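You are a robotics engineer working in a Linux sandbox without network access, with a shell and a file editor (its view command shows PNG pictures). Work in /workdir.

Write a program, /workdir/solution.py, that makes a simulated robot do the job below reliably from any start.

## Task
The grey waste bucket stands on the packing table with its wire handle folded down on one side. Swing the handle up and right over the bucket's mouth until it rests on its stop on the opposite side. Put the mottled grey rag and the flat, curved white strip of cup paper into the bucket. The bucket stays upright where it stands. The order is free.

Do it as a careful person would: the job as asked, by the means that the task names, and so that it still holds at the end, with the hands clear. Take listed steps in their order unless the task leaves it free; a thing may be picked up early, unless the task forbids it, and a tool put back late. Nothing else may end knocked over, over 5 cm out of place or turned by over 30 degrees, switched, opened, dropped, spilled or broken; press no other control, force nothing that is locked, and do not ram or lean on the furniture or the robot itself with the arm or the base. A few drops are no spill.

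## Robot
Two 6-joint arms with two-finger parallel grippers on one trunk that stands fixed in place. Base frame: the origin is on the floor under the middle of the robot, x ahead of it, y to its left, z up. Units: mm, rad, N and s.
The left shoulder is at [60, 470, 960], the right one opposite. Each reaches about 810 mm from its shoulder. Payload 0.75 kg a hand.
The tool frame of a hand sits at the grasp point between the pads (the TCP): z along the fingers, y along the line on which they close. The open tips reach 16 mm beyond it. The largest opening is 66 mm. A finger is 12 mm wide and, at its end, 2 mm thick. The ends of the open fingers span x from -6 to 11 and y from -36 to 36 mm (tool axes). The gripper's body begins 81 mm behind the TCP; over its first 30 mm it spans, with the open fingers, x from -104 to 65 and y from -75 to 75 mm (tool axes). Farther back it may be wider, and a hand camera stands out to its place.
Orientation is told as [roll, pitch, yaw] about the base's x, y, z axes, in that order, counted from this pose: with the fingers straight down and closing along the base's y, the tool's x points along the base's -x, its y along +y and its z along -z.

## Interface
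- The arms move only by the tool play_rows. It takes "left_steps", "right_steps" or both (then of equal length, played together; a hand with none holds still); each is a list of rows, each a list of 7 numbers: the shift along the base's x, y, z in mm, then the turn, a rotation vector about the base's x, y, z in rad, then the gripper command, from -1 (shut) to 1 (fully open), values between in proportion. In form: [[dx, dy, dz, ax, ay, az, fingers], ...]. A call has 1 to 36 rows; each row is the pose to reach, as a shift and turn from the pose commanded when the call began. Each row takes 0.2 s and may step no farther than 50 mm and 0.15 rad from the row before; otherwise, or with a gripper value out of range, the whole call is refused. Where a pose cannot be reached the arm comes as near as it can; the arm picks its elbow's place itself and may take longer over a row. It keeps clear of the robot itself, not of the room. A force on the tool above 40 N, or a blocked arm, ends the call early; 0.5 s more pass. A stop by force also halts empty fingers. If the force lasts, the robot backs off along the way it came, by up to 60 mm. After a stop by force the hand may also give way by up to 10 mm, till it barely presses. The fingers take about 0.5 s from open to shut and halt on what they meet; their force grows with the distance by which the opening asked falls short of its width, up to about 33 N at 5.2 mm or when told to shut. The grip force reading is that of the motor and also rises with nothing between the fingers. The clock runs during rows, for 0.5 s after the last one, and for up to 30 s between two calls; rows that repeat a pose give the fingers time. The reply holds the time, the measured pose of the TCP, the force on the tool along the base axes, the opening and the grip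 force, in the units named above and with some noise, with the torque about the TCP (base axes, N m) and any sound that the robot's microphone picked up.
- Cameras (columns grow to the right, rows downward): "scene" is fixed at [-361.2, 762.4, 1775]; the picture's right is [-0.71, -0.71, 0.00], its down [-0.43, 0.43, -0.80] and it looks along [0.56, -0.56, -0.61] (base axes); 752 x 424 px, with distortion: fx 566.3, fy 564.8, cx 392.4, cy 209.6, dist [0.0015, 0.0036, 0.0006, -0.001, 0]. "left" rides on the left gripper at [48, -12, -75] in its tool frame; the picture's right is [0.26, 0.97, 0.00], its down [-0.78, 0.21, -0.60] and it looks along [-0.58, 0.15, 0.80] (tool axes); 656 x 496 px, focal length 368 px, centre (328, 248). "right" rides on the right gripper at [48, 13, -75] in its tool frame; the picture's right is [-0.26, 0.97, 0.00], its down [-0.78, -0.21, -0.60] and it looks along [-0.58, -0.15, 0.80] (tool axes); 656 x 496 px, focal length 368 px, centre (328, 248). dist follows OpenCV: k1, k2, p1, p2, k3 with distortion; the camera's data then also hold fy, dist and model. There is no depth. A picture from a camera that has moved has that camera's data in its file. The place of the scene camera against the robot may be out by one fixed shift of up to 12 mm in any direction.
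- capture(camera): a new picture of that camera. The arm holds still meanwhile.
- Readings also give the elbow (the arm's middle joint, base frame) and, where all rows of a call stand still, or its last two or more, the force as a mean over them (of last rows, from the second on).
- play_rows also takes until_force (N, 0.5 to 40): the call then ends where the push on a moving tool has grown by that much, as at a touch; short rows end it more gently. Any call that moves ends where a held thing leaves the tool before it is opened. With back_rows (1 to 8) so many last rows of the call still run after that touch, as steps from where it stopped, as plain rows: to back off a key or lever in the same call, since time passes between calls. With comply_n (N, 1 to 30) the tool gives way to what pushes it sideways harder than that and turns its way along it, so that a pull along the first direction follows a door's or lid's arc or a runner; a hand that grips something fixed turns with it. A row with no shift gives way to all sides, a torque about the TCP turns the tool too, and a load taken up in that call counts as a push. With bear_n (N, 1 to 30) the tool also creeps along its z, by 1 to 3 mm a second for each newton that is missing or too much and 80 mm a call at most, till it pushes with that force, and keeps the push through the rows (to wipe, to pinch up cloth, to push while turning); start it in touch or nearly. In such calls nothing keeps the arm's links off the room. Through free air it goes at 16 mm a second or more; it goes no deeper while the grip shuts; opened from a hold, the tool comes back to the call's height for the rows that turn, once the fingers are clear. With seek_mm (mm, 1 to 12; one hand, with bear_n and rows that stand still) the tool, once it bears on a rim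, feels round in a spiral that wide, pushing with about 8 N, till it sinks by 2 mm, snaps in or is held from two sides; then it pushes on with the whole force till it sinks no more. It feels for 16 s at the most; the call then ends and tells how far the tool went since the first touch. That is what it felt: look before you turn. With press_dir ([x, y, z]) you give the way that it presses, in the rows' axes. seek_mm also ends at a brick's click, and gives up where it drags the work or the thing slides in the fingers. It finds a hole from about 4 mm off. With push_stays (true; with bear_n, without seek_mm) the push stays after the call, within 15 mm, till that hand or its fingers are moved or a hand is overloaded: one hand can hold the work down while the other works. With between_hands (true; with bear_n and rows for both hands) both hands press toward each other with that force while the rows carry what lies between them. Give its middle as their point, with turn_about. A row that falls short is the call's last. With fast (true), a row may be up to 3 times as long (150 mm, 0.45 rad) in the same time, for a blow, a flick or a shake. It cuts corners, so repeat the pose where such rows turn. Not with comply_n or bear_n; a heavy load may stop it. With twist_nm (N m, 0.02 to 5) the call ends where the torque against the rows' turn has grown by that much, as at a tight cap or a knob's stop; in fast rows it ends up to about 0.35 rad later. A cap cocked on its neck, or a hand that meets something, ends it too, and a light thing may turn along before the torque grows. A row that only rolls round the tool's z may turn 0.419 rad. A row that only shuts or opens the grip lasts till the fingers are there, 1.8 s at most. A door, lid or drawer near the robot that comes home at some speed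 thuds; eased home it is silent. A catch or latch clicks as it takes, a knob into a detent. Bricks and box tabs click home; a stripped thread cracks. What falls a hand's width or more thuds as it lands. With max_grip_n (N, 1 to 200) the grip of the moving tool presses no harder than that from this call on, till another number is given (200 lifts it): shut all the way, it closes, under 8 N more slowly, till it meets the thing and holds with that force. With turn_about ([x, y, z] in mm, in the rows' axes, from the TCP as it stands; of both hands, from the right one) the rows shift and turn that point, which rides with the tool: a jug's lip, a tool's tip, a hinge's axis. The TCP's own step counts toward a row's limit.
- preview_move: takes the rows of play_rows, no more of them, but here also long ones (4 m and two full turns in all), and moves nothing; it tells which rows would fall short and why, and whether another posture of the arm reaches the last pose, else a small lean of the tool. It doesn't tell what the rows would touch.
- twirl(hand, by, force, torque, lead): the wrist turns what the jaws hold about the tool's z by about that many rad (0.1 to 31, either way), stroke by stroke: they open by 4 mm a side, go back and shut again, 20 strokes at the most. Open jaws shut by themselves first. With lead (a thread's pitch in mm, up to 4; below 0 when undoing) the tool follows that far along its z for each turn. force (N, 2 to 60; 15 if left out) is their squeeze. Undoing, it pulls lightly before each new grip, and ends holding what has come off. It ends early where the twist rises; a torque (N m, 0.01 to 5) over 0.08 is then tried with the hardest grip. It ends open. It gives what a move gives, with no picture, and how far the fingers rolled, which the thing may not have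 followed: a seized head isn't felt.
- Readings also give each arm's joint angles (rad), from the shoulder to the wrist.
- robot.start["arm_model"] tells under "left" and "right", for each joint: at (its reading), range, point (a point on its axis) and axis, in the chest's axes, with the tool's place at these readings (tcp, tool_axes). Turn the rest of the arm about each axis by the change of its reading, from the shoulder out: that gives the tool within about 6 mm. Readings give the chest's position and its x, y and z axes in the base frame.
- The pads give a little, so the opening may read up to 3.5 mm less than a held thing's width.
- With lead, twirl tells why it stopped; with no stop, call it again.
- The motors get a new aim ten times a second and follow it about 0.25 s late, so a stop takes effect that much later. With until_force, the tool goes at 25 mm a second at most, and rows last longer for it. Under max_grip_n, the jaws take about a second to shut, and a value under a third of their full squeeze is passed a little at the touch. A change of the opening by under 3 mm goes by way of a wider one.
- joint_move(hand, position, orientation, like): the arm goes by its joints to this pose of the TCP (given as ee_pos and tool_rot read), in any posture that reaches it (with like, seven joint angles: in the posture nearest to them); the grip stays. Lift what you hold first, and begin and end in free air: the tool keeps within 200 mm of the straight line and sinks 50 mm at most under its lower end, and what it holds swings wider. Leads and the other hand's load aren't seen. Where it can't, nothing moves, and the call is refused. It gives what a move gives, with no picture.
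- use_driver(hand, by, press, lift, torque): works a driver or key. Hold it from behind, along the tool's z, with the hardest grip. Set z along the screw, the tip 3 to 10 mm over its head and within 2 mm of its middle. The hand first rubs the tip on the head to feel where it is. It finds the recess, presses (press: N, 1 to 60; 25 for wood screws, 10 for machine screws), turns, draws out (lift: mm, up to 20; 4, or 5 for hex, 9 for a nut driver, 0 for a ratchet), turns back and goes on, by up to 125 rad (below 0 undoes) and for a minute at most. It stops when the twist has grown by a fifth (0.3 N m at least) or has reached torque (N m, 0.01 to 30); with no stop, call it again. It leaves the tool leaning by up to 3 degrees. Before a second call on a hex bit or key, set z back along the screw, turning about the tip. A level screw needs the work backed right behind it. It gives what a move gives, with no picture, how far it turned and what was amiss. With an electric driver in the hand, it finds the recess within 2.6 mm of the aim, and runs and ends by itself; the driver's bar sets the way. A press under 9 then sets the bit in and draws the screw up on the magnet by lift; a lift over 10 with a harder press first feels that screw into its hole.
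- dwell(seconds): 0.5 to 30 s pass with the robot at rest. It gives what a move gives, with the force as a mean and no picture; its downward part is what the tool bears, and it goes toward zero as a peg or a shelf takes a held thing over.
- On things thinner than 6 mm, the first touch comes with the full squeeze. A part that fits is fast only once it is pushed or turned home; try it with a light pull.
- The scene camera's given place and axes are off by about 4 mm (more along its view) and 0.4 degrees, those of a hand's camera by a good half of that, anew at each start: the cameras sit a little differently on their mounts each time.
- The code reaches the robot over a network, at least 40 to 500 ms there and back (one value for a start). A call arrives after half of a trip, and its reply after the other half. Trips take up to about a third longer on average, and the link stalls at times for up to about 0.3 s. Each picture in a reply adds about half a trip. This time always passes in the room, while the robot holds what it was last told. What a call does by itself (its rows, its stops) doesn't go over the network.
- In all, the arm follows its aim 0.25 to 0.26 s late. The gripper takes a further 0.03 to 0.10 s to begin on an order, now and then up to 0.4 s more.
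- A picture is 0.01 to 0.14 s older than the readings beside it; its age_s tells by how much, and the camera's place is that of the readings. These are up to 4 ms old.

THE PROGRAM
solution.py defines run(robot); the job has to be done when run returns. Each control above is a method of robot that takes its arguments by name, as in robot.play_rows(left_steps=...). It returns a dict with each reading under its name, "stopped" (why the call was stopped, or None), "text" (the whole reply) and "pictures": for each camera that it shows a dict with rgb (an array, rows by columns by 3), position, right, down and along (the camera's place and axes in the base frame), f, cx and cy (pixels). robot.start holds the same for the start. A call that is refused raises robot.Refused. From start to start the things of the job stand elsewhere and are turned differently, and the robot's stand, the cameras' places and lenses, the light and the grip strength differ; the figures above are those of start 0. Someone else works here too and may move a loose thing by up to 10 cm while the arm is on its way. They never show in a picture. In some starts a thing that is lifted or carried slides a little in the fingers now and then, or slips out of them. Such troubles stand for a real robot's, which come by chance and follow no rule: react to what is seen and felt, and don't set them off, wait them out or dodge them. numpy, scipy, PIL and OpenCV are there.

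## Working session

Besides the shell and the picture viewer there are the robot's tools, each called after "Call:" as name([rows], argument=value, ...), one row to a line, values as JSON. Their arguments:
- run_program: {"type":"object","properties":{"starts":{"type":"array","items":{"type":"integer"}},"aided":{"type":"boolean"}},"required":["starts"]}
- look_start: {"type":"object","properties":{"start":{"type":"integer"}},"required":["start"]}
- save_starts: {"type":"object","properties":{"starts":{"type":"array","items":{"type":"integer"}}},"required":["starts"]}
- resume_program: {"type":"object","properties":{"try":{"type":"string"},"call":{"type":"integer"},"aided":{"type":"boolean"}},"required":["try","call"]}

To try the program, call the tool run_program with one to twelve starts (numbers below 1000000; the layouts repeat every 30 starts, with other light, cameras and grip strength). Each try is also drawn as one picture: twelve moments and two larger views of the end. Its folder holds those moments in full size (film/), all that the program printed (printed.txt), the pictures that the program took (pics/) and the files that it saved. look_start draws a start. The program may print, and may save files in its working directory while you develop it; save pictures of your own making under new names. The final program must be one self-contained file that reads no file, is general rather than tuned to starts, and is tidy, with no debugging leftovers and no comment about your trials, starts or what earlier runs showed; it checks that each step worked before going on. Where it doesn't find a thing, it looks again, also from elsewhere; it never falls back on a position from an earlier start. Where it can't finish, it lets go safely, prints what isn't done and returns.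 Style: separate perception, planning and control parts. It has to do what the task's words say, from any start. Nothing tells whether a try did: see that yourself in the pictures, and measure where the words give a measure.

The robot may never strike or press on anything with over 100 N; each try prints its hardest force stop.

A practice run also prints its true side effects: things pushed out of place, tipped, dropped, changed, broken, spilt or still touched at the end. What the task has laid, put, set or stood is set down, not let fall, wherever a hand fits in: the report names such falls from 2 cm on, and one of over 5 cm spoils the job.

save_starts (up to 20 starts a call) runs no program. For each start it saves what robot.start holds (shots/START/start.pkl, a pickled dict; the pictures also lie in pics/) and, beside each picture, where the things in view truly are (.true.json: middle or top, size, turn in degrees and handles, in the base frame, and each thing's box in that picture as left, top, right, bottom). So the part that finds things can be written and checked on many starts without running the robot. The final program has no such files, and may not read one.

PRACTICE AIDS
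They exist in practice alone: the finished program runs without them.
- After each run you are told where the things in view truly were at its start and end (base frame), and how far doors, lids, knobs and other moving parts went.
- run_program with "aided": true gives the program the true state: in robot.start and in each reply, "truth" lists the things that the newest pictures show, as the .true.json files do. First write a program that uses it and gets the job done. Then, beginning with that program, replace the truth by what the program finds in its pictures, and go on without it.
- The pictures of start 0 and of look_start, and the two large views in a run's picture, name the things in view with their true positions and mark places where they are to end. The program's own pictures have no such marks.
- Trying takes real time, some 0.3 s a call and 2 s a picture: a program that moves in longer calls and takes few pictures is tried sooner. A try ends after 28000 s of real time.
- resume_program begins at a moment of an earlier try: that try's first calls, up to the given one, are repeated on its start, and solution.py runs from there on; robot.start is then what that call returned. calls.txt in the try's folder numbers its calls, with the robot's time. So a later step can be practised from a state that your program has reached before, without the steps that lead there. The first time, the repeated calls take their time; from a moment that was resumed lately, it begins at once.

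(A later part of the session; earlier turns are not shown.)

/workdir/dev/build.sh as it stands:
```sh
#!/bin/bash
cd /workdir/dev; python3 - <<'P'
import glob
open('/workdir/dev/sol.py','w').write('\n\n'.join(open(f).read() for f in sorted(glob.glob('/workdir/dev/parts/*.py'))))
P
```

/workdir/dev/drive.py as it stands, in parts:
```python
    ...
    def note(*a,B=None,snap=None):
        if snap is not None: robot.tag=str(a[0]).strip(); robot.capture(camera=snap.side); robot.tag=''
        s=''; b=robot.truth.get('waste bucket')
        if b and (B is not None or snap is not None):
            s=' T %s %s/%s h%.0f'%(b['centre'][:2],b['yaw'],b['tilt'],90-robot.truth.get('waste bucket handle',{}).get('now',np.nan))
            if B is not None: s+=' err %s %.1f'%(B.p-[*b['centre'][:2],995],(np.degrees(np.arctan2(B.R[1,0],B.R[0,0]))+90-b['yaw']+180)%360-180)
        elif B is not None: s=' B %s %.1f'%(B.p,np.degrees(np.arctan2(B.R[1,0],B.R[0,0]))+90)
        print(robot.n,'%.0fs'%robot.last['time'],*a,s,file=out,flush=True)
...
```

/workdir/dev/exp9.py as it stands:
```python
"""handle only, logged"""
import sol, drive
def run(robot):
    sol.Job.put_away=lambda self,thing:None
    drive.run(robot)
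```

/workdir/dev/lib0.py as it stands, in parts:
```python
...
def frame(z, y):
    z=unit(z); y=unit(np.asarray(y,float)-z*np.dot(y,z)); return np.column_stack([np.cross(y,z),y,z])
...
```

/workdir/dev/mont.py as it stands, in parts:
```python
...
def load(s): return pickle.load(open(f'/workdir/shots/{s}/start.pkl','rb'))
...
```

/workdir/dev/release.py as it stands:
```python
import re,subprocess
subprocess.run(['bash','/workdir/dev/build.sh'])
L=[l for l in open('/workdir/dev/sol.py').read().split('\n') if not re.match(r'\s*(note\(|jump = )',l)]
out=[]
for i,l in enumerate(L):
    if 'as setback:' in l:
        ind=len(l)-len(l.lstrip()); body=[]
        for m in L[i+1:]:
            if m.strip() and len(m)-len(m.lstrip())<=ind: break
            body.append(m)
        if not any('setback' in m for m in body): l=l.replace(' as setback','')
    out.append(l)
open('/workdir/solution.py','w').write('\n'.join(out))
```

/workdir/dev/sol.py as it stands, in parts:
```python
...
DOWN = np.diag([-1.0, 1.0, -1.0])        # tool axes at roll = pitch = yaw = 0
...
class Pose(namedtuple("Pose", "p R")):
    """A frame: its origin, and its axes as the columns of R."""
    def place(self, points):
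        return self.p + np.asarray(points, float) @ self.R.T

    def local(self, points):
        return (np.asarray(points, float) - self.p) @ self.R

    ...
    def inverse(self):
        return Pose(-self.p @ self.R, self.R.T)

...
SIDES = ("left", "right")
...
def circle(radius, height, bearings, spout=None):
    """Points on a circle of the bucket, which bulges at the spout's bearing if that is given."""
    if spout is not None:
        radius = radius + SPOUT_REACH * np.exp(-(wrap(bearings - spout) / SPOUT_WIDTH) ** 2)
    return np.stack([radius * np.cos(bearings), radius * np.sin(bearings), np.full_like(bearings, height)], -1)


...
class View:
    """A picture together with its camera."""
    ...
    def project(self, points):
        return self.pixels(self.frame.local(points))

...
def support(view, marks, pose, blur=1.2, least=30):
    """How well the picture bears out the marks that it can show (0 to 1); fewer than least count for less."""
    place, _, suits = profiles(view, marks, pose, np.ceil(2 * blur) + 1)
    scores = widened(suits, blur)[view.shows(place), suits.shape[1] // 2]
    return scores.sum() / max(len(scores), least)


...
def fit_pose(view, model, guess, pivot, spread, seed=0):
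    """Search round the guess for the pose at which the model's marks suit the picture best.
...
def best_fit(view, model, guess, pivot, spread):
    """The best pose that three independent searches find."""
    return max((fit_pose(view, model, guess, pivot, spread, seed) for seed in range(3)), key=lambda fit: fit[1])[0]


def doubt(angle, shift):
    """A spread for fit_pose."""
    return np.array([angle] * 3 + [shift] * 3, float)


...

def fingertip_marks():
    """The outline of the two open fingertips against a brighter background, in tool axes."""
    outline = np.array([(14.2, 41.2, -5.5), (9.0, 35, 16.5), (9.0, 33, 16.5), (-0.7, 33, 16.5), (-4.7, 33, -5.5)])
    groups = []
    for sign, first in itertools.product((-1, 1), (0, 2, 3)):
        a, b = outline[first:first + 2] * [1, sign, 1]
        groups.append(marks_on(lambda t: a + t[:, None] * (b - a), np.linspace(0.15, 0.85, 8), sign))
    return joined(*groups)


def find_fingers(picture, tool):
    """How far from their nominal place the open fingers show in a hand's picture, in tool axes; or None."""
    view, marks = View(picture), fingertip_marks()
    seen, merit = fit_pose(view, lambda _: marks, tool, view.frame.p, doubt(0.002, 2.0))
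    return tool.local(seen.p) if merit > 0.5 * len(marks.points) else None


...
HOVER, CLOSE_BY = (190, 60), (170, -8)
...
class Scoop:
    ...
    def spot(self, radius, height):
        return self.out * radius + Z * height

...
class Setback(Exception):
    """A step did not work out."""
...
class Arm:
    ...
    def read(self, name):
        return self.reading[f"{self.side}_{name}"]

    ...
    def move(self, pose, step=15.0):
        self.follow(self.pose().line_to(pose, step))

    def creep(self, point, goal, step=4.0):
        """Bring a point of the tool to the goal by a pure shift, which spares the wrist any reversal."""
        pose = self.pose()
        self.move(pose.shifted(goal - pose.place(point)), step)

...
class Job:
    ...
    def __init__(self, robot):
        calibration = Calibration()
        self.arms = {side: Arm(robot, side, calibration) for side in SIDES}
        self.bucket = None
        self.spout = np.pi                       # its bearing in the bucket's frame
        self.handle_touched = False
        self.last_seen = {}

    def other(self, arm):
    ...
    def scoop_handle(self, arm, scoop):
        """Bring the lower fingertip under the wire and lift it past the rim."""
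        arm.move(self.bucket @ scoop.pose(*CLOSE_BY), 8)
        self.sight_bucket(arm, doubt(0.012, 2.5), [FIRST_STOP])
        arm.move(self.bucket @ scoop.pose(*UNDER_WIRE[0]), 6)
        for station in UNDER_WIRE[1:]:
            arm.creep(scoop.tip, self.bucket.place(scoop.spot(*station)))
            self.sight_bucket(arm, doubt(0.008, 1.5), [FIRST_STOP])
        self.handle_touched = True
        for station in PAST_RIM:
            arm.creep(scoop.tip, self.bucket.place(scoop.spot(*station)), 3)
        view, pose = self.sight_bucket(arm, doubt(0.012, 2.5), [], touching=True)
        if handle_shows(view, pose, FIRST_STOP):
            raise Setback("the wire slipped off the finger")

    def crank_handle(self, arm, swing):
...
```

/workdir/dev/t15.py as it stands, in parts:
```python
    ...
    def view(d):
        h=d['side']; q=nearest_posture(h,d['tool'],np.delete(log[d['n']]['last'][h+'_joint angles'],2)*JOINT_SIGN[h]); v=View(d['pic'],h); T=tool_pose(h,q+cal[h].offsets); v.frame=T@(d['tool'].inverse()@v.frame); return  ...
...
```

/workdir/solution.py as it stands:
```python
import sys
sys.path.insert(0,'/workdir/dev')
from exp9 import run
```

```bash
cd /workdir/dev; cat > t43.py <<'P'
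import pickle,sys,numpy as np,cv2,sol
from sol import *
sol.note=lambda *a,**k:None
np.set_printoptions(precision=1,suppress=True,linewidth=170)
log=pickle.load(open(f'/workdir/runs/{sys.argv[1]}/log.pkl','rb'))
side=sys.argv[2]; want=[int(a) for a in sys.argv[3:]]
def rp(r): return Pose(np.array(r[side+'_ee_pos'],float),Rotation.from_euler('xyz',r[side+'_tool_rot']).as_matrix()@DOWN)
sh=[];ims=[]
for b in log:
    if b['call']!='capture' or b['args']['camera']!=side: continue
    if b['n']>max(want): break
    pic=b['rep']['pictures'][side]; tool=rp(b['last'])
    s=find_fingers(pic,tool); print(b['n'],s,b['last'][side+'_opening'])
    if s is not None and len(sh)<7: sh.append(s)
    if b['n'] in want:
        v=View(pic); im=np.ascontiguousarray(np.clip(v.rgb*1.5,0,255).astype(np.uint8)[...,::-1]); K=3
        im=cv2.resize(im,None,fx=K,fy=K,interpolation=cv2.INTER_CUBIC)
        for p in v.project(tool.place(fingertip_marks().points+np.median(sh,0))): cv2.circle(im,tuple(((p+.5)*K).astype(int)),1,(0,255,0),-1)
        ims.append(im[60*K:330*K,120*K:520*K])
cv2.imwrite('/workdir/v/a.png',cv2.resize(np.hstack(ims),None,fx=.66,fy=.66,interpolation=cv2.INTER_AREA))
P
python3 t43.py 024_start311 right 18 27; grep -E "swing right|PRINT|handle -3" ../runs/024_start311/o.txt | cut -c1-80 | tail -14
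```

```text
7 None 66.2
9 None 66.2
11 None 66.2
13 None 66.2
16 None 66.2
18 None 66.2
55 83s    handle -3: 0.92 
71 101s    handle -3: 0.40 
71 101s PRINT Handle: the wire slipped off the finger. 
75 107s swing right -1 [40. 52. 40. 52.] 
77 112s    handle -3: 0.92 
93 129s    handle -3: 0.40 
93 129s PRINT Handle: the wire slipped off the finger. 
97 135s swing right -1 [40. 52. 40. 52.] 
99 140s    handle -3: 0.97 
115 158s    handle -3: 0.00 
127 179s PRINT Done: swing the handle over. 
127 179s PRINT Done: put the rag into the bucket. 
127 179s PRINT Done: put the paper strip into the bucket. 
129 184s PRINT Done: take the hands away. 
numpy/_core/fromnumeric.py:3860: RuntimeWarning: Mean of empty slice.
  return _methods._mean(a, axis=axis, dtype=dtype,
numpy/_core/_methods.py:144: RuntimeWarning: invalid value encountered in scalar divide
  ret = ret.dtype.type(ret / rcount)
/workdir/dev/t43.py:18: RuntimeWarning: invalid value encountered in cast
  for p in v.project(tool.place(fingertip_marks().points+np.median(sh,0))): cv2.circle(im,tuple(((p+.5)*K).astype(int)),1,(0,255,0),-1)
Traceback (most recent call last):
  File "/workdir/dev/t43.py", line 18, in <module>
    for p in v.project(tool.place(fingertip_marks().points+np.median(sh,0))): cv2.circle(im,tuple(((p+.5)*K).astype(int)),1,(0,255,0),-1)
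                                                                              ~~~~~~~~~~^^^^^^^^^^^^^^^^^^^^^^^^^^^^^^^^^^^^^^^^^^^^^^^^^
cv2.error: OpenCV(4.12.0) :-1: error: (-5:Bad argument) in function 'circle'
> Overload resolution failed:
>  - Can't parse 'center'. Sequence item with index 0 has a wrong type
>  - Can't parse 'center'. Sequence item with index 0 has a wrong type
```

View /workdir/v/a.png

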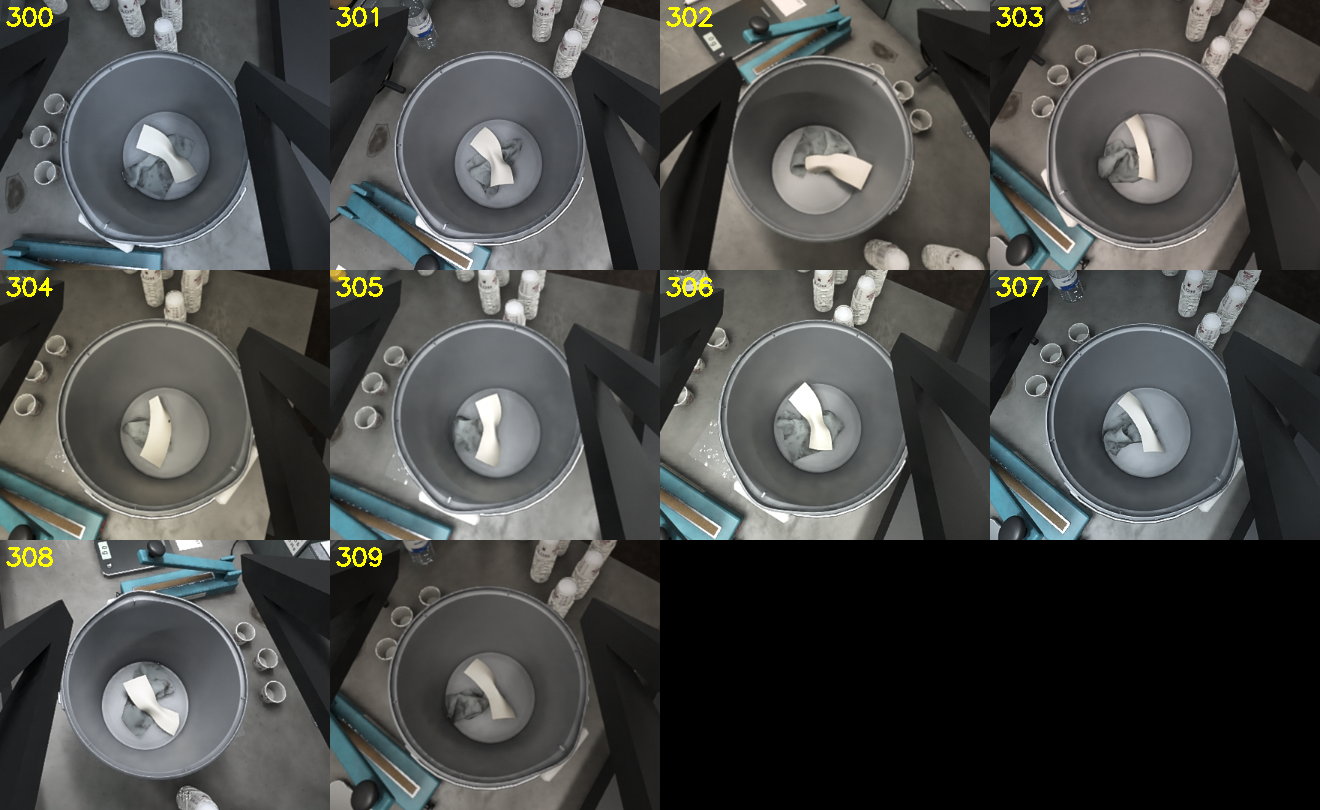

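```bash
cd /workdir/dev; cat > t43.py <<'P'
import pickle,sys,numpy as np,cv2,sol
from sol import *
sol.note=lambda *a,**k:None
np.set_printoptions(precision=1,suppress=True,linewidth=170)
log=pickle.load(open(f'/workdir/runs/{sys.argv[1]}/log.pkl','rb'))
side=sys.argv[2]; want=[int(a) for a in sys.argv[3:]]
def rp(r): return Pose(np.array(r[side+'_ee_pos'],float),Rotation.from_euler('xyz',r[side+'_tool_rot']).as_matrix()@DOWN)
ims=[]
for b in log:
    if b['call']!='capture' or b['args']['camera']!=side: continue
    if b['n']>max(want): break
    pic=b['rep']['pictures'][side]; tool=rp(b['last']); v=View(pic); m=fingertip_marks()
    res=[fit_pose(v,lambda _:m,tool,v.frame.p,doubt(0.002,s)) for s in (2.,3.5)]
    print(b['n'],*['%s %.1f'%(tool.local(p.p),mer) for p,mer in res],tool.local(v.frame.p),pic['f'])
    if b['n'] in want:
        im=np.ascontiguousarray(np.clip(v.rgb*1.5,0,255).astype(np.uint8)[...,::-1]); K=3
        im=cv2.resize(im,None,fx=K,fy=K,interpolation=cv2.INTER_CUBIC)
        for pose,c in ((tool,(0,0,255)),(res[1][0],(0,255,0))):
            for p in v.project(pose.place(m.points)): cv2.circle(im,tuple(((p+.5)*K).astype(int)),2,c,-1)
        ims.append(im[90*K:290*K,130*K:530*K])
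cv2.imwrite('/workdir/v/a.png',cv2.resize(np.vstack(ims),None,fx=.75,fy=.75,interpolation=cv2.INTER_AREA))
P
python3 t43.py 024_start311 right 9 18
```

```text
7 [-1.7 -1.2 -1.8] 18.8 [ 1.3  1.9 -8. ] 29.9 [ 47.7  13.  -76.1] 367.5
9 [-1.3 -0.2 -1.9] 21.5 [-1.3 -0.2 -1.8] 22.4 [ 48.1  13.9 -75.7] 367.5
11 [-1.5 -1.3 -2.2] 21.3 [-1.5 -1.3 -2.2] 22.0 [ 47.8  12.9 -76.5] 367.5
13 [ 1.7  1.7 -8.1] 19.4 [ 1.8  1.8 -8.5] 27.5 [ 48.1  12.9 -76.1] 367.5
16 [-1.2 -1.2 -2.3] 16.7 [ 1.7  1.7 -8.1] 31.1 [ 48.2  12.9 -76.3] 367.5
18 [-1.3 -1.3 -2.1] 16.3 [ 1.4  1.6 -7.7] 27.9 [ 48.   12.9 -76.1] 367.5
```

View /workdir/v/a.png

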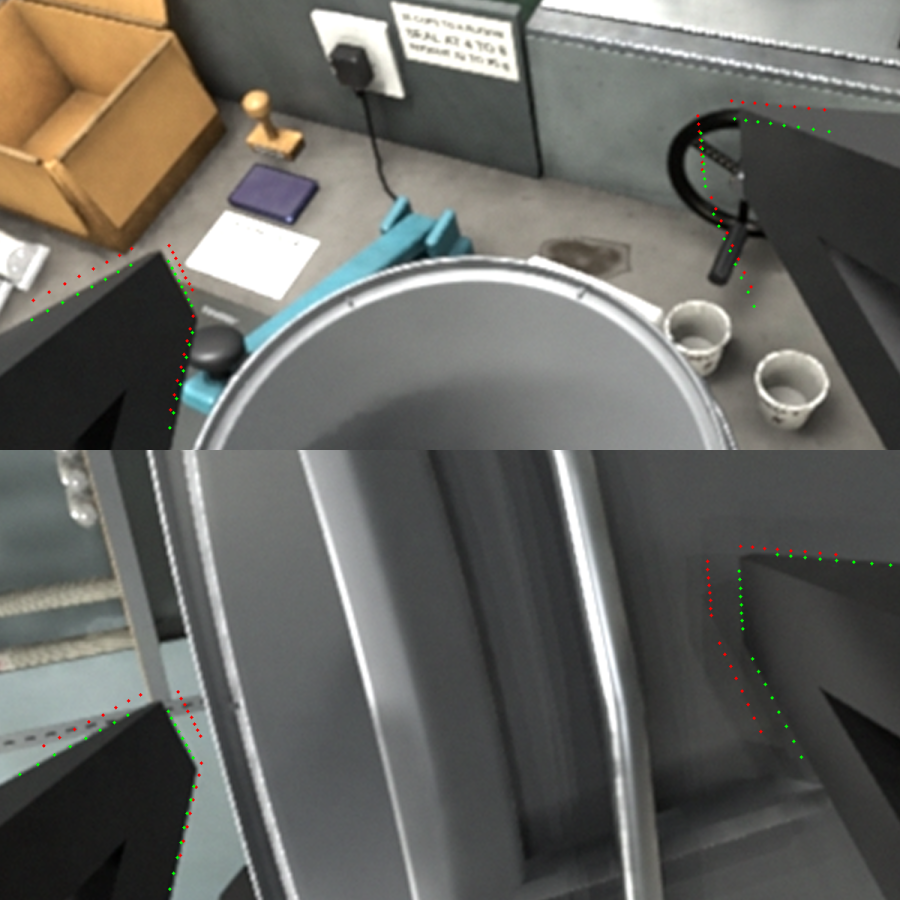

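```bash
cd /workdir/dev; cat > t44.py <<'P'
import pickle,sys,glob,numpy as np,sol
from sol import *
from multiprocessing import Pool
sol.note=lambda *a,**k:None
np.set_printoptions(precision=1,suppress=True,linewidth=170)
def rp(r,side): return Pose(np.array(r[side+'_ee_pos'],float),Rotation.from_euler('xyz',r[side+'_tool_rot']).as_matrix()@DOWN)
def one(d):
    log=pickle.load(open(d+'/log.pkl','rb')); out=[]
    for side in SIDES:
        pics=[(b['rep']['pictures'][side],rp(b['last'],side)) for b in log if b['call']=='capture' and b['args']['camera']==side and b['last'][side+'_opening']>62][:8]
        if len(pics)>=4: out.append((d.split('start')[-1],side,[({k:p[k] for k in p},(t.p,t.R)) for p,t in pics]))
    return out
if __name__=='__main__':
    seen={};
    for d in sorted(glob.glob('/workdir/runs/*_start*'),reverse=True):
        if glob.glob(d+'/log.pkl'): seen.setdefault(d.split('start')[-1],d) if d.split('/')[-1][:3] not in('017','018') else None
    data=sum(map(one,seen.values()),[]); pickle.dump(data,open('fingers.pkl','wb')); print(len(seen),len(data))
P
python3 t44.py; cat > t45.py <<'P'
import pickle,sys,numpy as np,sol
from sol import *
from multiprocessing import Pool
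np.set_printoptions(precision=1,suppress=True,linewidth=170)
data=pickle.load(open('fingers.pkl','rb')); m=fingertip_marks()
def one(i):
    s,side,pics=data[i]; res=[]
    for p,t in pics:
        v=View(p); nom=v.frame.inverse()@Pose(*t); v.frame=Pose(np.zeros(3),np.eye(3))
        f=max((fit_pose(v,lambda _:m,nom,np.zeros(3),np.array([.002]*3+[3,3,6.]),seed) for seed in range(2)),key=lambda f:f[1])
        res.append([*(f[0].p-nom.p),f[1]])
    return np.array(res)
R=Pool(8).map(one,range(len(data)))
med=np.array([np.median(r[r[:,3]>24][:,:3],0) for r in R]); print('mean',med.mean(0),'std',med.std(0),'min',med.min(0),'max',med.max(0))
print('good share %.2f'%np.mean(np.concatenate([r[:,3]>24 for r in R])), 'fewest good',sorted(int((r[:,3]>24).sum()) for r in R)[:10])
e=np.concatenate([np.c_[np.linalg.norm(r[:,:3]-c,axis=1),r[:,3]] for r,c in zip(R,med)])
for lo,hi in((0,20),(20,24),(24,27),(27,30),(30,34),(34,50)):
    k=(e[:,1]>lo)&(e[:,1]<=hi); print(lo,hi,k.sum(),np.percentile(e[k,0],[50,90,100]) if k.any() else '')
for i in np.argsort(-np.linalg.norm(med,axis=1))[:6]: print(data[i][:2],med[i],R[i][:,3])
P
OMP_NUM_THREADS=1 python3 t45.py
```

```text
49 93
mean [-0.1  0.3  0.4] std [1.4 1.3 3.1] min [-3.9 -2.8 -8. ] max [3.2 3.3 7.1]
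good share 0.96 fewest good [4, 4, 4, 4, 4, 4, 4, 4, 4, 4]
0 20 3 [1.2 3.2 3.7]
20 24 24 [ 6.1 10.5 13.4]
24 27 58 [ 1.5  6.3 11.7]
27 30 48 [1.  4.5 7.6]
30 34 98 [0.8 2.1 5.4]
34 50 402 [0.7 1.8 4.2]
('311', 'right') [ 1.3  3.3 -8. ] [32.7 22.5 22.8 29.3 32.9 29.9 28.1 25.6]
('53', 'right') [ 0.1 -1.1 -8. ] [40.9 38.1 37.  39.4 42.6 40.6 29.5]
('133', 'right') [0.3 1.3 7.1] [32.9 39.9 36.6 38.4 41.2 40.6 38.8]
('88', 'right') [ 0.2 -1.3 -6.5] [33.8 40.4 39.7 42.1 41.7 33.6 39.2 26.4]
('43', 'left') [0.9 1.1 6.5] [35.9 30.8 38.2 40.5]
('77', 'left') [-1.4  0.5  6.1] [33.9 31.3 31.9 40.2 39.3 42.1 31.4 33.8]
```

```bash
cd /workdir/dev; python3 - <<'P'
def sub(f,a,b):
    s=open(f).read(); assert s.count(a)==1,(f,a); open(f,'w').write(s.replace(a,b))
f='parts/b_see.py'
sub(f,'''    seen, merit = fit_pose(view, lambda _: marks, tool, view.frame.p, doubt(0.002, 2.0))
    return tool.local(seen.p) if merit > 0.5 * len(marks.points) else None
''','''    nominal, view.frame = view.frame.inverse() @ tool, Pose(np.zeros(3), np.eye(3))
    seen = best_fit(view, lambda _: marks, nominal, view.frame.p, MOUNT_SPREAD)
    return nominal.local(seen.p) if support(view, marks, seen) > 0.58 else None
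''')
sub(f,'''def fingertip_marks():
''','''MOUNT_SPREAD = np.array([0.002, 0.002, 0.002, 2.5, 2.5, 6.0])    # in the camera's axes: most along its view


def fingertip_marks():
''')
f='parts/e_job.py'
sub(f,'''        self.handle_touched = False
''','''        self.handle_touched = False
        self.deeper = 0.0                        # how much farther in the fingertip goes, having missed the wire
''')
sub(f,'''        arm.move(self.bucket @ scoop.pose(*CLOSE_BY), 8)
''','''        def creep_to(radius, height, step):
            arm.creep(scoop.tip, self.bucket.place(scoop.spot(radius - self.deeper, height)), step)

        arm.move(self.bucket @ scoop.pose(*CLOSE_BY), 8)
''')
sub(f,'''            arm.creep(scoop.tip, self.bucket.place(scoop.spot(*station)))
            self.sight''','''            creep_to(*station, 4)
            self.sight''')
sub(f,'''            arm.creep(scoop.tip, self.bucket.place(scoop.spot(*station)), 3)
''','''            creep_to(*station, 3)
''')
sub(f,'''            raise Setback("the wire slipped off the finger")
''','''            self.deeper += 1.0
            raise Setback("the finger did not lift the wire")
''')
P
bash build.sh; cat > t46.py <<'P'
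import pickle,sys,time,numpy as np,sol
from sol import *
from multiprocessing import Pool
np.set_printoptions(precision=1,suppress=True,linewidth=170)
data=pickle.load(open('fingers.pkl','rb'))
def one(i):
    t=time.process_time(); r=[find_fingers(p,Pose(*t_)) for p,t_ in data[i][2]]; return r,(time.process_time()-t)/len(r)
R,T=zip(*Pool(8).map(one,range(len(data))))
print('time',np.mean(T),'found %.2f'%np.mean([x is not None for r in R for x in r]))
G=[np.array([x for x in r if x is not None]) for r in R]
print('fewest',[(data[i][:2],len(G[i]),len(R[i])) for i in np.argsort([len(g) for g in G])[:5]])
e=np.concatenate([np.linalg.norm(g-np.median(g,0),axis=1) for g in G if len(g)]); print('err',np.percentile(e,[50,90,99,100]))
e=[np.linalg.norm(np.median([x for x in r[:6] if x is not None],0)-np.median(g,0)) for r,g in zip(R,G) if len(r)==8]; print('first six',np.percentile(e,[50,90,100]))
for i,d in enumerate(data):
    if d[0]=='311': print(d[1],G[i].tolist() and np.median(G[i],0),len(G[i]))
P
OMP_NUM_THREADS=1 python3 t46.py
```

```text
time 0.10525786188620073 found 0.92
fewest [(('39', 'left'), 4, 4), (('39', 'right'), 4, 4), (('41', 'right'), 4, 4), (('41', 'left'), 4, 4), (('43', 'right'), 4, 4)]
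err [ 0.8  2.1  6.  13.2]
first six [0.2 0.4 0.9]
right [ 1.7  1.8 -8.3] 6
```

```bash
cd /workdir/dev; python3 release.py; cd ..; python3 -c "import solution"; awk 'length>120{print FILENAME":"FNR": "length}' solution.py; grep -c "note(" solution.py; sed -n '/def travel/,/def park/p' solution.py; cp solution.py dev/release025.py
```

```text
0
    def travel(self, goal, bucket):
        """Go to a posture through free air."""
        for q in self.stops_to(goal, bucket):
            try:
                self.by_joints(q)
            except Refusal:
                self.by_rows(q)
            if np.abs(self.posture() - q).max() > 0.15:
                self.aim = self.angles()
                raise Setback(f"the {self.side} arm did not get through")

    def glide(self, goal, bucket):
        """Like travel, but slowly, for carrying."""
        for q in self.stops_to(goal, bucket):
            self.by_rows(q)

    def park(self, bucket):
```

Call:
run_program(starts=[309,310,311,314,315])

```text
start 309: the program ran to its end; ended at 210 s after 104 calls; force stops 1, the hardest at 40 N; side effects: none; picture: runs/025_start309/film.png
truly, at the start (base frame, mm): waste bucket handle middle [579.0, 44.0, 988.0], turned to 93.0 degrees (shut 93.0, open -93.0); cotton rag middle [260.0, -220.0, 753.0], its own corners [[179.0, -169.0, 751.0], [207.0, -307.0, 751.0], [338.0, -268.0, 756.0], [311.0, -134.0, 752.0]], 93% lying open; waste bucket middle [448.0, 64.0, 883.0], turned 81.0 degrees; paper cup blank middle [280.0, 300.0, 750.0], its own corners [[217.0, 335.0, 750.0], [284.0, 228.0, 750.0], [339.0, 238.0, 750.0], [250.0, 380.0, 750.0]], 100% lying open; top cup middle [430.0, -370.0, 876.0], turned -90.0 degrees; top cup middle [425.0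, -280.0, 876.0], turned -23.0 degrees; counted cup stack middle [430.0, -370.0, 823.0], turned -90.0 degrees; top cup middle [530.0, -365.0, 876.0], turned 111.0 degrees; counted cup stack middle [425.0, -280.0, 823.0], turned -23.0 degrees; top cup middle [525.0, -270.0, 876.0], turned 178.0 degrees; cup scale tare button middle [414.0, 415.0, 769.0], slid to -0.0 (shut 0.0, open 2.0); counted cup stack middle [530.0, -365.0, 823.0], turned 111.0 degrees; top cup middle [435.0, -190.0, 876.0], turned 44.0 degrees; sealer timer dial middle [414.0, 314.0, 771.0], turned to 105.0 degrees (shut 0.0, open 245.0); sealer arm middle [585.0, 300.0, 880.0], turned to 24.0 degrees (shut 24.0, open 0.0); cup scale middle [500.0, 470.0, 759.0], turned -90.0 degrees
truly, at the end (base frame, mm): waste bucket handle middle [316.0, 84.0, 988.0], turned to -93.0 degrees (shut 93.0, open -93.0); cotton rag middle [486.0, 104.0, 773.0], its own corners [[415.0, 81.0, 755.0], [488.0, 109.0, 755.0], [512.0, 73.0, 755.0], [531.0, 119.0, 766.0]], 33% lying open; waste bucket middle [448.0, 64.0, 883.0], turned 82.0 degrees; paper cup blank middle [461.0, 51.0, 774.0], its own corners [[531.0, 49.0, 782.0], [425.0, 107.0, 788.0], [384.0, 81.0, 771.0], [525.0, 0.0, 755.0]], 84% lying open; top cup middle [430.0, -370.0, 876.0], turned -90.0 degrees; top cup middle [425.0, -280.0, 876.0], turned -23.0 degrees; counted cup stack middle [430.0, -370.0, 823.0], turned -90.0 degrees; top cup middle [530.0, -365.0, 876.0], turned 111.0 degrees; counted cup stack middle [425.0, -280.0, 823.0], turned -23.0 degrees; top cup middle [525.0, -270.0, 876.0], turned 178.0 degrees; counted cup stack middle [530.0, -365.0, 823.0], turned 111.0 degrees; cup scale tare button middle [414.0, 415.0, 769.0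], slid to -0.0 (shut 0.0, open 2.0); top cup middle [435.0, -190.0, 876.0], turned 44.0 degrees; sealer arm middle [585.0, 300.0, 880.0], turned to 24.0 degrees (shut 24.0, open 0.0); sealer timer dial middle [414.0, 314.0, 771.0], turned to 105.0 degrees (shut 0.0, open 245.0); counted cup stack middle [525.0, -270.0, 823.0], turned 178.0 degrees
truly, parts that move: waste bucket handle turns from 93 (shut) to -93 (open) degrees: 93 at the start, -93 to 93 on the way, -93 at the end; cup scale tare button slides from 0 (shut) to 2 (open) mm: -0 at the start, -0 to -0 on the way, -0 at the end; sealer timer dial turns from 0 (shut) to 245 (open) degrees: 105 at the start, 105 to 105 on the way, 105 at the end; sealer arm turns from 24 (shut) to 0 (open) degrees: 24 at the start, 24 to 24 on the way, 24 at the end; hand wheel turns from 0 (shut) to 360 (open) degrees: 0 at the start, 0 to 0 on the way, 0 at the end
Done: swing the handle over.
Done: put the rag into the bucket.
Done: put the paper strip into the bucket.
Done: take the hands away.

start 310: the program ran to its end; ended at 181 s after 103 calls; force stops 1, the hardest at 40 N; side effects: none; picture: runs/025_start310/film.png
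truly, at the start (base frame, mm): waste bucket handle middle [503.0, -47.0, 988.0], turned to 93.0 degrees (shut 93.0, open -93.0); cotton rag middle [260.0, -220.0, 753.0], its own corners [[179.0, -169.0, 751.0], [207.0, -307.0, 751.0], [338.0, -268.0, 756.0], [311.0, -134.0, 752.0]], 93% lying open; waste bucket middle [508.0, 86.0, 883.0], turned -2.0 degrees; paper cup blank middle [280.0, 300.0, 750.0], its own corners [[217.0, 335.0, 750.0], [284.0, 228.0, 750.0], [339.0, 238.0, 750.0], [250.0, 380.0, 750.0]], 100% lying open; top cup middle [430.0, -370.0, 876.0], turned -90.0 degrees; top cup middle [425.0, -280.0, 876.0], turned -23.0 degrees; counted cup stack middle [430.0, -370.0, 823.0], turned -90.0 degrees; top cup middle [530.0, -365.0, 876.0], turned 111.0 degrees; counted cup stack middle [425.0, -280.0, 823.0], turned -23.0 degrees; top cup middle [525.0, -270.0, 876.0], turned 178.0 degrees; cup scale tare button middle [414.0, 415.0, 769.0], slid to -0.0 (shut 0.0, open 2.0); counted cup stack middle [530.0, -365.0, 823.0], turned 111.0 degrees; top cup middle [435.0, -190.0, 876.0], turned 44.0 degrees; sealer timer dial middle [414.0, 314.0, 771.0], turned to 105.0 degrees (shut 0.0, open 245.0); sealer arm middle [585.0, 300.0, 880.0], turned to 24.0 degrees (shut 24.0, open 0.0); counted cup stack middle [525.0, -270.0, 823.0], turned 178.0 degrees
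truly, at the end (base frame, mm): waste bucket handle middle [512.0, 218.0, 988.0], turned to -93.0 degrees (shut 93.0, open -93.0); cotton rag middle [526.0, 95.0, 769.0], its own corners [[491.0, 143.0, 755.0], [517.0, 23.0, 756.0], [585.0, 73.0, 760.0], [531.0, 169.0, 755.0]], 48% lying open; waste bucket middle [508.0, 85.0, 883.0], turned -2.0 degrees; paper cup blank middle [528.0, 66.0, 808.0], its own corners [[480.0, 107.0, 779.0], [521.0, -2.0, 813.0], [573.0, 0.0, 830.0], [514.0, 147.0, 791.0]], 93% lying open; top cup middle [430.0, -370.0, 876.0], turned -90.0 degrees; top cup middle [425.0, -280.0, 876.0], turned -23.0 degrees; counted cup stack middle [430.0, -370.0, 823.0], turned -90.0 degrees; top cup middle [530.0, -365.0, 876.0], turned 111.0 degrees; counted cup stack middle [425.0, -280.0, 823.0], turned -23.0 degrees; top cup middle [525.0, -270.0, 876.0], turned 178.0 degrees; cup scale tare button middle [414.0, 415.0, 769.0], slid to -0.0 (shut 0.0, open 2.0); counted cup stack middle [530.0, -365.0, 823.0], turned 111.0 degrees; top cup middle [435.0, -190.0, 876.0], turned 44.0 degrees; sealer timer dial middle [414.0, 314.0, 771.0], turned to 105.0 degrees (shut 0.0, open 245.0); sealer arm middle [585.0, 300.0, 880.0], turned to 24.0 degrees (shut 24.0, open 0.0); counted cup stack middle [525.0, -270.0, 823.0], turned 178.0 degrees
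truly, parts that move: waste bucket handle turns from 93 (shut) to -93 (open) degrees: 93 at the start, -93 to 93 on the way, -93 at the end; cup scale tare button slides from 0 (shut) to 2 (open) mm: -0 at the start, -0 to -0 on the way, -0 at the end; sealer timer dial turns from 0 (shut) to 245 (open) degrees: 105 at the start, 105 to 105 on the way, 105 at the end; sealer arm turns from 24 (shut) to 0 (open) degrees: 24 at the start, 24 to 24 on the way, 24 at the end; hand wheel turns from 0 (shut) to 360 (open) degrees: 0 at the start, 0 to 0 on the way, 0 at the end
Done: swing the handle over.
Done: put the rag into the bucket.
Done: put the paper strip into the bucket.
Done: take the hands away.

start 311: the program ran to its end; ended at 191 s after 104 calls; force stops 1, the hardest at 40 N; side effects: none; picture: runs/025_start311/film.png
truly, at the start (base frame, mm): waste bucket handle middle [588.0, 72.0, 988.0], turned to 93.0 degrees (shut 93.0, open -93.0); cotton rag middle [260.0, -220.0, 753.0], its own corners [[179.0, -169.0, 751.0], [207.0, -307.0, 751.0], [338.0, -268.0, 756.0], [311.0, -134.0, 752.0]], 93% lying open; waste bucket middle [456.0, 88.0, 883.0], turned 83.0 degrees; paper cup blank middle [280.0, 300.0, 750.0], its own corners [[217.0, 335.0, 750.0], [284.0, 228.0, 750.0], [339.0, 238.0, 750.0], [250.0, 380.0, 750.0]], 100% lying open; top cup middle [430.0, -370.0, 876.0], turned -90.0 degrees; top cup middle [425.0, -280.0, 876.0], turned -23.0 degrees; counted cup stack middle [430.0, -370.0, 823.0], turned -90.0 degrees; top cup middle [530.0, -365.0, 876.0], turned 111.0 degrees; counted cup stack middle [425.0, -280.0, 823.0], turned -23.0 degrees; top cup middle [525.0, -270.0, 876.0], turned 178.0 degrees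; cup scale tare button middle [414.0, 415.0, 769.0], slid to -0.0 (shut 0.0, open 2.0); counted cup stack middle [530.0, -365.0, 823.0], turned 111.0 degrees; top cup middle [435.0, -190.0, 876.0], turned 44.0 degrees; sealer timer dial middle [414.0, 314.0, 771.0], turned to 105.0 degrees (shut 0.0, open 245.0); sealer arm middle [585.0, 300.0, 880.0], turned to 24.0 degrees (shut 24.0, open 0.0); counted cup stack middle [525.0, -270.0, 823.0], turned 178.0 degrees
truly, at the end (base frame, mm): waste bucket handle middle [319.0, 117.0, 988.0], turned to -93.0 degrees (shut 93.0, open -93.0); cotton rag middle [453.0, 132.0, 764.0], its own corners [[457.0, 175.0, 755.0], [411.0, 49.0, 759.0], [512.0, 144.0, 757.0], [494.0, 184.0, 755.0]], 50% lying open; waste bucket middle [450.0, 95.0, 883.0], turned 80.0 degrees; paper cup blank middle [438.0, 103.0, 781.0], its own corners [[506.0, 108.0, 793.0], [399.0, 159.0, 776.0], [359.0, 124.0, 762.0], [506.0, 54.0, 787.0]], 93% lying open; top cup middle [430.0, -370.0, 876.0], turned -90.0 degrees; top cup middle [425.0, -280.0, 876.0], turned -23.0 degrees; counted cup stack middle [430.0, -370.0, 823.0], turned -90.0 degrees; top cup middle [530.0, -365.0, 876.0], turned 111.0 degrees; counted cup stack middle [425.0, -280.0, 823.0], turned -23.0 degrees; top cup middle [525.0, -270.0, 876.0], turned 178.0 degrees; counted cup stack middle [530.0, -365.0, 823.0], turned 111.0 degrees; top cup middle [435.0, -190.0, 876.0], turned 44.0 degrees; sealer arm middle [585.0, 300.0, 880.0], turned to 24.0 degrees (shut 24.0, open 0.0); sealer timer dial middle [414.0, 314.0, 771.0], turned to 105.0 degrees (shut 0.0, open 245.0); cup scale middle [500.0, 470.0, 759.0], turned -90.0 degrees; counted cup stack middle [525.0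, -270.0, 823.0], turned 178.0 degrees
truly, parts that move: waste bucket handle turns from 93 (shut) to -93 (open) degrees: 93 at the start, -93 to 93 on the way, -93 at the end; cup scale tare button slides from 0 (shut) to 2 (open) mm: -0 at the start, -0 to -0 on the way, -0 at the end; sealer timer dial turns from 0 (shut) to 245 (open) degrees: 105 at the start, 105 to 105 on the way, 105 at the end; sealer arm turns from 24 (shut) to 0 (open) degrees: 24 at the start, 24 to 24 on the way, 24 at the end; hand wheel turns from 0 (shut) to 360 (open) degrees: 0 at the start, 0 to 0 on the way, 0 at the end
Done: swing the handle over.
Done: put the rag into the bucket.
Done: put the paper strip into the bucket.
Done: take the hands away.

start 314: the program ran to its end; ended at 187 s after 102 calls; force stops 0; side effects: none; picture: runs/025_start314/film.png
truly, at the start (base frame, mm): waste bucket handle middle [484.0, -108.0, 988.0], turned to 93.0 degrees (shut 93.0, open -93.0); cotton rag middle [310.0, -270.0, 753.0], its own corners [[229.0, -219.0, 751.0], [257.0, -357.0, 751.0], [388.0, -318.0, 756.0], [361.0, -184.0, 752.0]], 93% lying open; waste bucket middle [484.0, 25.0, 883.0], turned 0.0 degrees; paper cup blank middle [330.0, 250.0, 750.0], its own corners [[267.0, 285.0, 750.0], [334.0, 178.0, 750.0], [389.0, 188.0, 750.0], [300.0, 330.0, 750.0]], 100% lying open; top cup middle [480.0, -420.0, 876.0], turned -90.0 degrees; top cup middle [475.0, -330.0, 876.0], turned -23.0 degrees; counted cup stack middle [480.0, -420.0, 823.0], turned -90.0 degrees; counted cup stack middle [475.0, -330.0, 823.0], turned -23.0 degrees; top cup middle [580.0, -415.0, 876.0], turned 111.0 degrees; top cup middle [485.0, -240.0, 876.0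], turned 44.0 degrees; top cup middle [575.0, -320.0, 876.0], turned 178.0 degrees; counted cup stack middle [580.0, -415.0, 823.0], turned 111.0 degrees; cup scale tare button middle [464.0, 365.0, 769.0], slid to -0.0 (shut 0.0, open 2.0); counted cup stack middle [485.0, -240.0, 823.0], turned 44.0 degrees
truly, at the end (base frame, mm): waste bucket handle middle [483.0, 158.0, 988.0], turned to -93.0 degrees (shut 93.0, open -93.0); cotton rag middle [520.0, 55.0, 765.0], its own corners [[469.0, 123.0, 755.0], [489.0, -10.0, 756.0], [577.0, 62.0, 755.0], [580.0, 44.0, 755.0]], 52% lying open; waste bucket middle [484.0, 26.0, 883.0], turned 0.0 degrees; paper cup blank middle [499.0, 21.0, 774.0], its own corners [[560.0, -9.0, 764.0], [494.0, 87.0, 795.0], [442.0, 82.0, 779.0], [530.0, -54.0, 755.0]], 92% lying open; top cup middle [480.0, -420.0, 876.0], turned -90.0 degrees; top cup middle [475.0, -330.0, 876.0], turned -23.0 degrees; counted cup stack middle [480.0, -420.0, 823.0], turned -90.0 degrees; top cup middle [580.0, -415.0, 876.0], turned 111.0 degrees; counted cup stack middle [475.0, -330.0, 823.0], turned -23.0 degrees; top cup middle [485.0, -240.0, 876.0], turned 44.0 degrees; top cup middle [575.0, -320.0, 876.0], turned 178.0 degrees; cup scale tare button middle [464.0, 365.0, 769.0], slid to -0.0 (shut 0.0, open 2.0); counted cup stack middle [580.0, -415.0, 823.0], turned 111.0 degrees; counted cup stack middle [485.0, -240.0, 823.0], turned 44.0 degrees; counted cup stack middle [575.0, -320.0, 823.0], turned 178.0 degrees
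truly, parts that move: waste bucket handle turns from 93 (shut) to -93 (open) degrees: 93 at the start, -93 to 93 on the way, -93 at the end; cup scale tare button slides from 0 (shut) to 2 (open) mm: -0 at the start, -0 to -0 on the way, -0 at the end; sealer arm turns from 24 (shut) to 0 (open) degrees: 24 at the start, 24 to 24 on the way, 24 at the end; hand wheel turns from 0 (shut) to 360 (open) degrees: 0 at the start, 0 to 0 on the way, 0 at the end; sealer timer dial turns from 0 (shut) to 245 (open) degrees: 105 at the start, 105 to 105 on the way, 105 at the end
Done: swing the handle over.
Done: put the rag into the bucket.
Done: put the paper strip into the bucket.
Done: take the hands away.

start 315: the program ran to its end; ended at 234 s after 133 calls; force stops 1, the hardest at 40 N; side effects: none; picture: runs/025_start315/film.png
truly, at the start (base frame, mm): waste bucket handle middle [494.0, -53.0, 988.0], turned to 93.0 degrees (shut 93.0, open -93.0); cotton rag middle [310.0, -170.0, 753.0], its own corners [[229.0, -119.0, 751.0], [257.0, -257.0, 751.0], [388.0, -218.0, 756.0], [361.0, -84.0, 752.0]], 93% lying open; waste bucket middle [498.0, 80.0, 883.0], turned -2.0 degrees; paper cup blank middle [330.0, 350.0, 750.0], its own corners [[267.0, 385.0, 750.0], [334.0, 278.0, 750.0], [389.0, 288.0, 750.0], [300.0, 430.0, 750.0]], 100% lying open; top cup middle [480.0, -320.0, 876.0], turned -90.0 degrees; counted cup stack middle [480.0, -320.0, 823.0], turned -90.0 degrees; top cup middle [475.0, -230.0, 876.0], turned -23.0 degrees; cup scale tare button middle [464.0, 465.0, 769.0], slid to -0.0 (shut 0.0, open 2.0); top cup middle [580.0, -315.0, 876.0], turned 111.0 degrees; sealer timer dial middle [464.0, 364.0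, 771.0], turned to 105.0 degrees (shut 0.0, open 245.0); counted cup stack middle [475.0, -230.0, 823.0], turned -23.0 degrees
truly, at the end (base frame, mm): waste bucket handle middle [502.0, 212.0, 988.0], turned to -93.0 degrees (shut 93.0, open -93.0); cotton rag middle [541.0, 105.0, 763.0], its own corners [[567.0, 66.0, 756.0], [591.0, 90.0, 755.0], [591.0, 100.0, 765.0], [531.0, 107.0, 755.0]], 31% lying open; waste bucket middle [498.0, 80.0, 883.0], turned -2.0 degrees; paper cup blank middle [490.0, 89.0, 769.0], its own corners [[552.0, 62.0, 773.0], [479.0, 157.0, 768.0], [427.0, 143.0, 755.0], [534.0, 19.0, 767.0]], 91% lying open; top cup middle [480.0, -320.0, 876.0], turned -90.0 degrees; counted cup stack middle [480.0, -320.0, 823.0], turned -90.0 degrees; top cup middle [475.0, -230.0, 876.0], turned -23.0 degrees; top cup middle [580.0, -315.0, 876.0], turned 111.0 degrees; cup scale tare button middle [464.0, 465.0, 769.0], slid to -0.0 (shut 0.0, open 2.0); sealer timer dial middle [464.0, 364.0, 771.0], turned to 105.0 degrees (shut 0.0, open 245.0); counted cup stack middle [475.0, -230.0, 823.0], turned -23.0 degrees; counted cup stack middle [580.0, -315.0, 823.0], turned 111.0 degrees; sealer arm middle [635.0, 350.0, 880.0], turned to 24.0 degrees (shut 24.0, open 0.0); top cup middle [575.0, -220.0, 876.0], turned 178.0 degrees
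truly, parts that move: waste bucket handle turns from 93 (shut) to -93 (open) degrees: 93 at the start, -93 to 93 on the way, -93 at the end; cup scale tare button slides from 0 (shut) to 2 (open) mm: -0 at the start, -0 to -0 on the way, -0 at the end; sealer timer dial turns from 0 (shut) to 245 (open) degrees: 105 at the start, 105 to 105 on the way, 105 at the end; sealer arm turns from 24 (shut) to 0 (open) degrees: 24 at the start, 24 to 24 on the way, 24 at the end
Done: swing the handle over.
Done: put the rag into the bucket.
Paper strip: the fingers missed it.
Done: put the paper strip into the bucket.
Done: take the hands away.
```

```bash
cd /workdir/runs/025_start315; cmp /workdir/solution.py /workdir/dev/release025.py && echo "solution is the release"; sed -n 74,104p calls.txt | cut -c1-110 | tr '\n' ';'; echo; ls pics | grep png | tail -16 | tr '\n' ' '; python3 - <<'P'
import glob,cv2,numpy as np
fs=[f for f in sorted(glob.glob('pics/*_left.png'))][-11:-3]
ims=[]
for f in fs:
    im=cv2.resize(cv2.imread(f),(328,248)); cv2.putText(im,f[5:8],(5,22),0,0.7,(0,255,255),2); ims.append(im)
cv2.imwrite('/workdir/v/a.png',np.vstack([np.hstack(ims[:4]),np.hstack(ims[4:])]))
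P
```

```text
solution is the release
74 138.6 s joint_move;75 140.0 s joint_move;76 140.1 s capture;77 142.2 s play_rows;78 142.3 s capture;79 143.9 s play_rows;80 143.9 s capture;81 145.7 s play_rows;82 146.9 s play_rows;83 148.7 s play_rows;84 150.2 s play_rows;85 151.6 s play_rows;86 153.2 s dwell;87 154.8 s dwell;88 156.3 s play_rows;89 157.7 s play_rows;90 159.1 s play_rows;91 160.5 s play_rows;92 161.9 s play_rows;93 163.8 s joint_move;94 165.2 s joint_move;95 166.8 s joint_move;96 166.9 s capture;97 171.0 s joint_move;98 173.5 s joint_move;99 173.5 s capture;100 177.4 s joint_move;101 179.2 s joint_move;102 179.3 s capture;103 181.4 s joint_move;104 183.1 s joint_move;
063_right.png 066_right.png 080_left.png 091_left.png 093_left.png 097_left.png 099_left.png 101_left.png 120_left.png 124_right.png 127_left.png 131_left.png 133_left.png 135_left.png 148_right.png 160_left.png 
```

View /workdir/v/a.png

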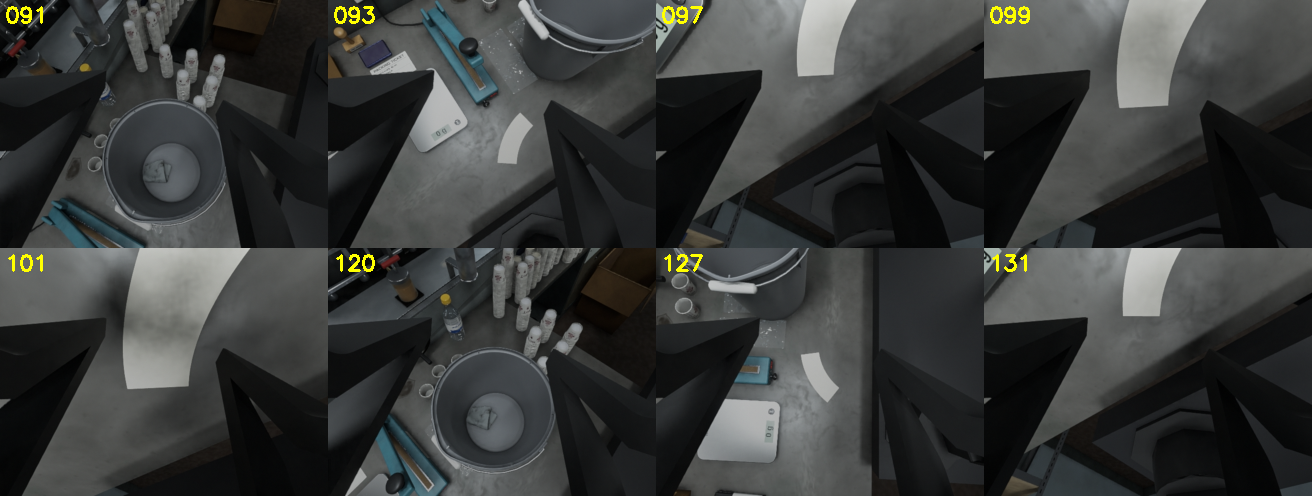

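```bash
cd /workdir; cmp solution.py dev/release025.py && echo same; wc solution.py; ls; ls dev | head -80
```

```text
same
 1539  8569 71509 solution.py
dev
pics
runs
shots
solution.py
start0
v
__pycache__
build.sh
crop.py
data.py
drive.py
ends.py
exp1.py
exp2.py
exp3.py
exp4.py
exp5.py
exp6.py
exp7.py
exp8.py
exp9.py
fingers.pkl
fit0.py
fit1.pkl
fit1.py
fit2.py
fit3.pkl
fit3.py
fit4.pkl
fit4.py
fit5.py
fit6.pkl
fit6.py
geo.py
hull.py
kin.py
lib0.py
mont.py
mover.py
ov.py
parts
plan0.py
plan1.py
plan2.py
rec.py
release.py
release013.py
release020.py
release025.py
replay.py
s011.pkl
s011b.pkl
sheet.py
sol.py
sol011.py
stub.py
t1.py
t10.py
t11.py
t12.py
t13.py
t14.py
t15.py
t16.py
t17.py
t18.pkl
t18.py
t19.py
t2.py
t20.py
t21.py
t22.py
t23.py
t24.py
t25.py
t26.py
t27.py
t28.py
t29.py
t29.txt
t3.py
t30.py
t31.py
t32.py
t33.py
t34.py
```

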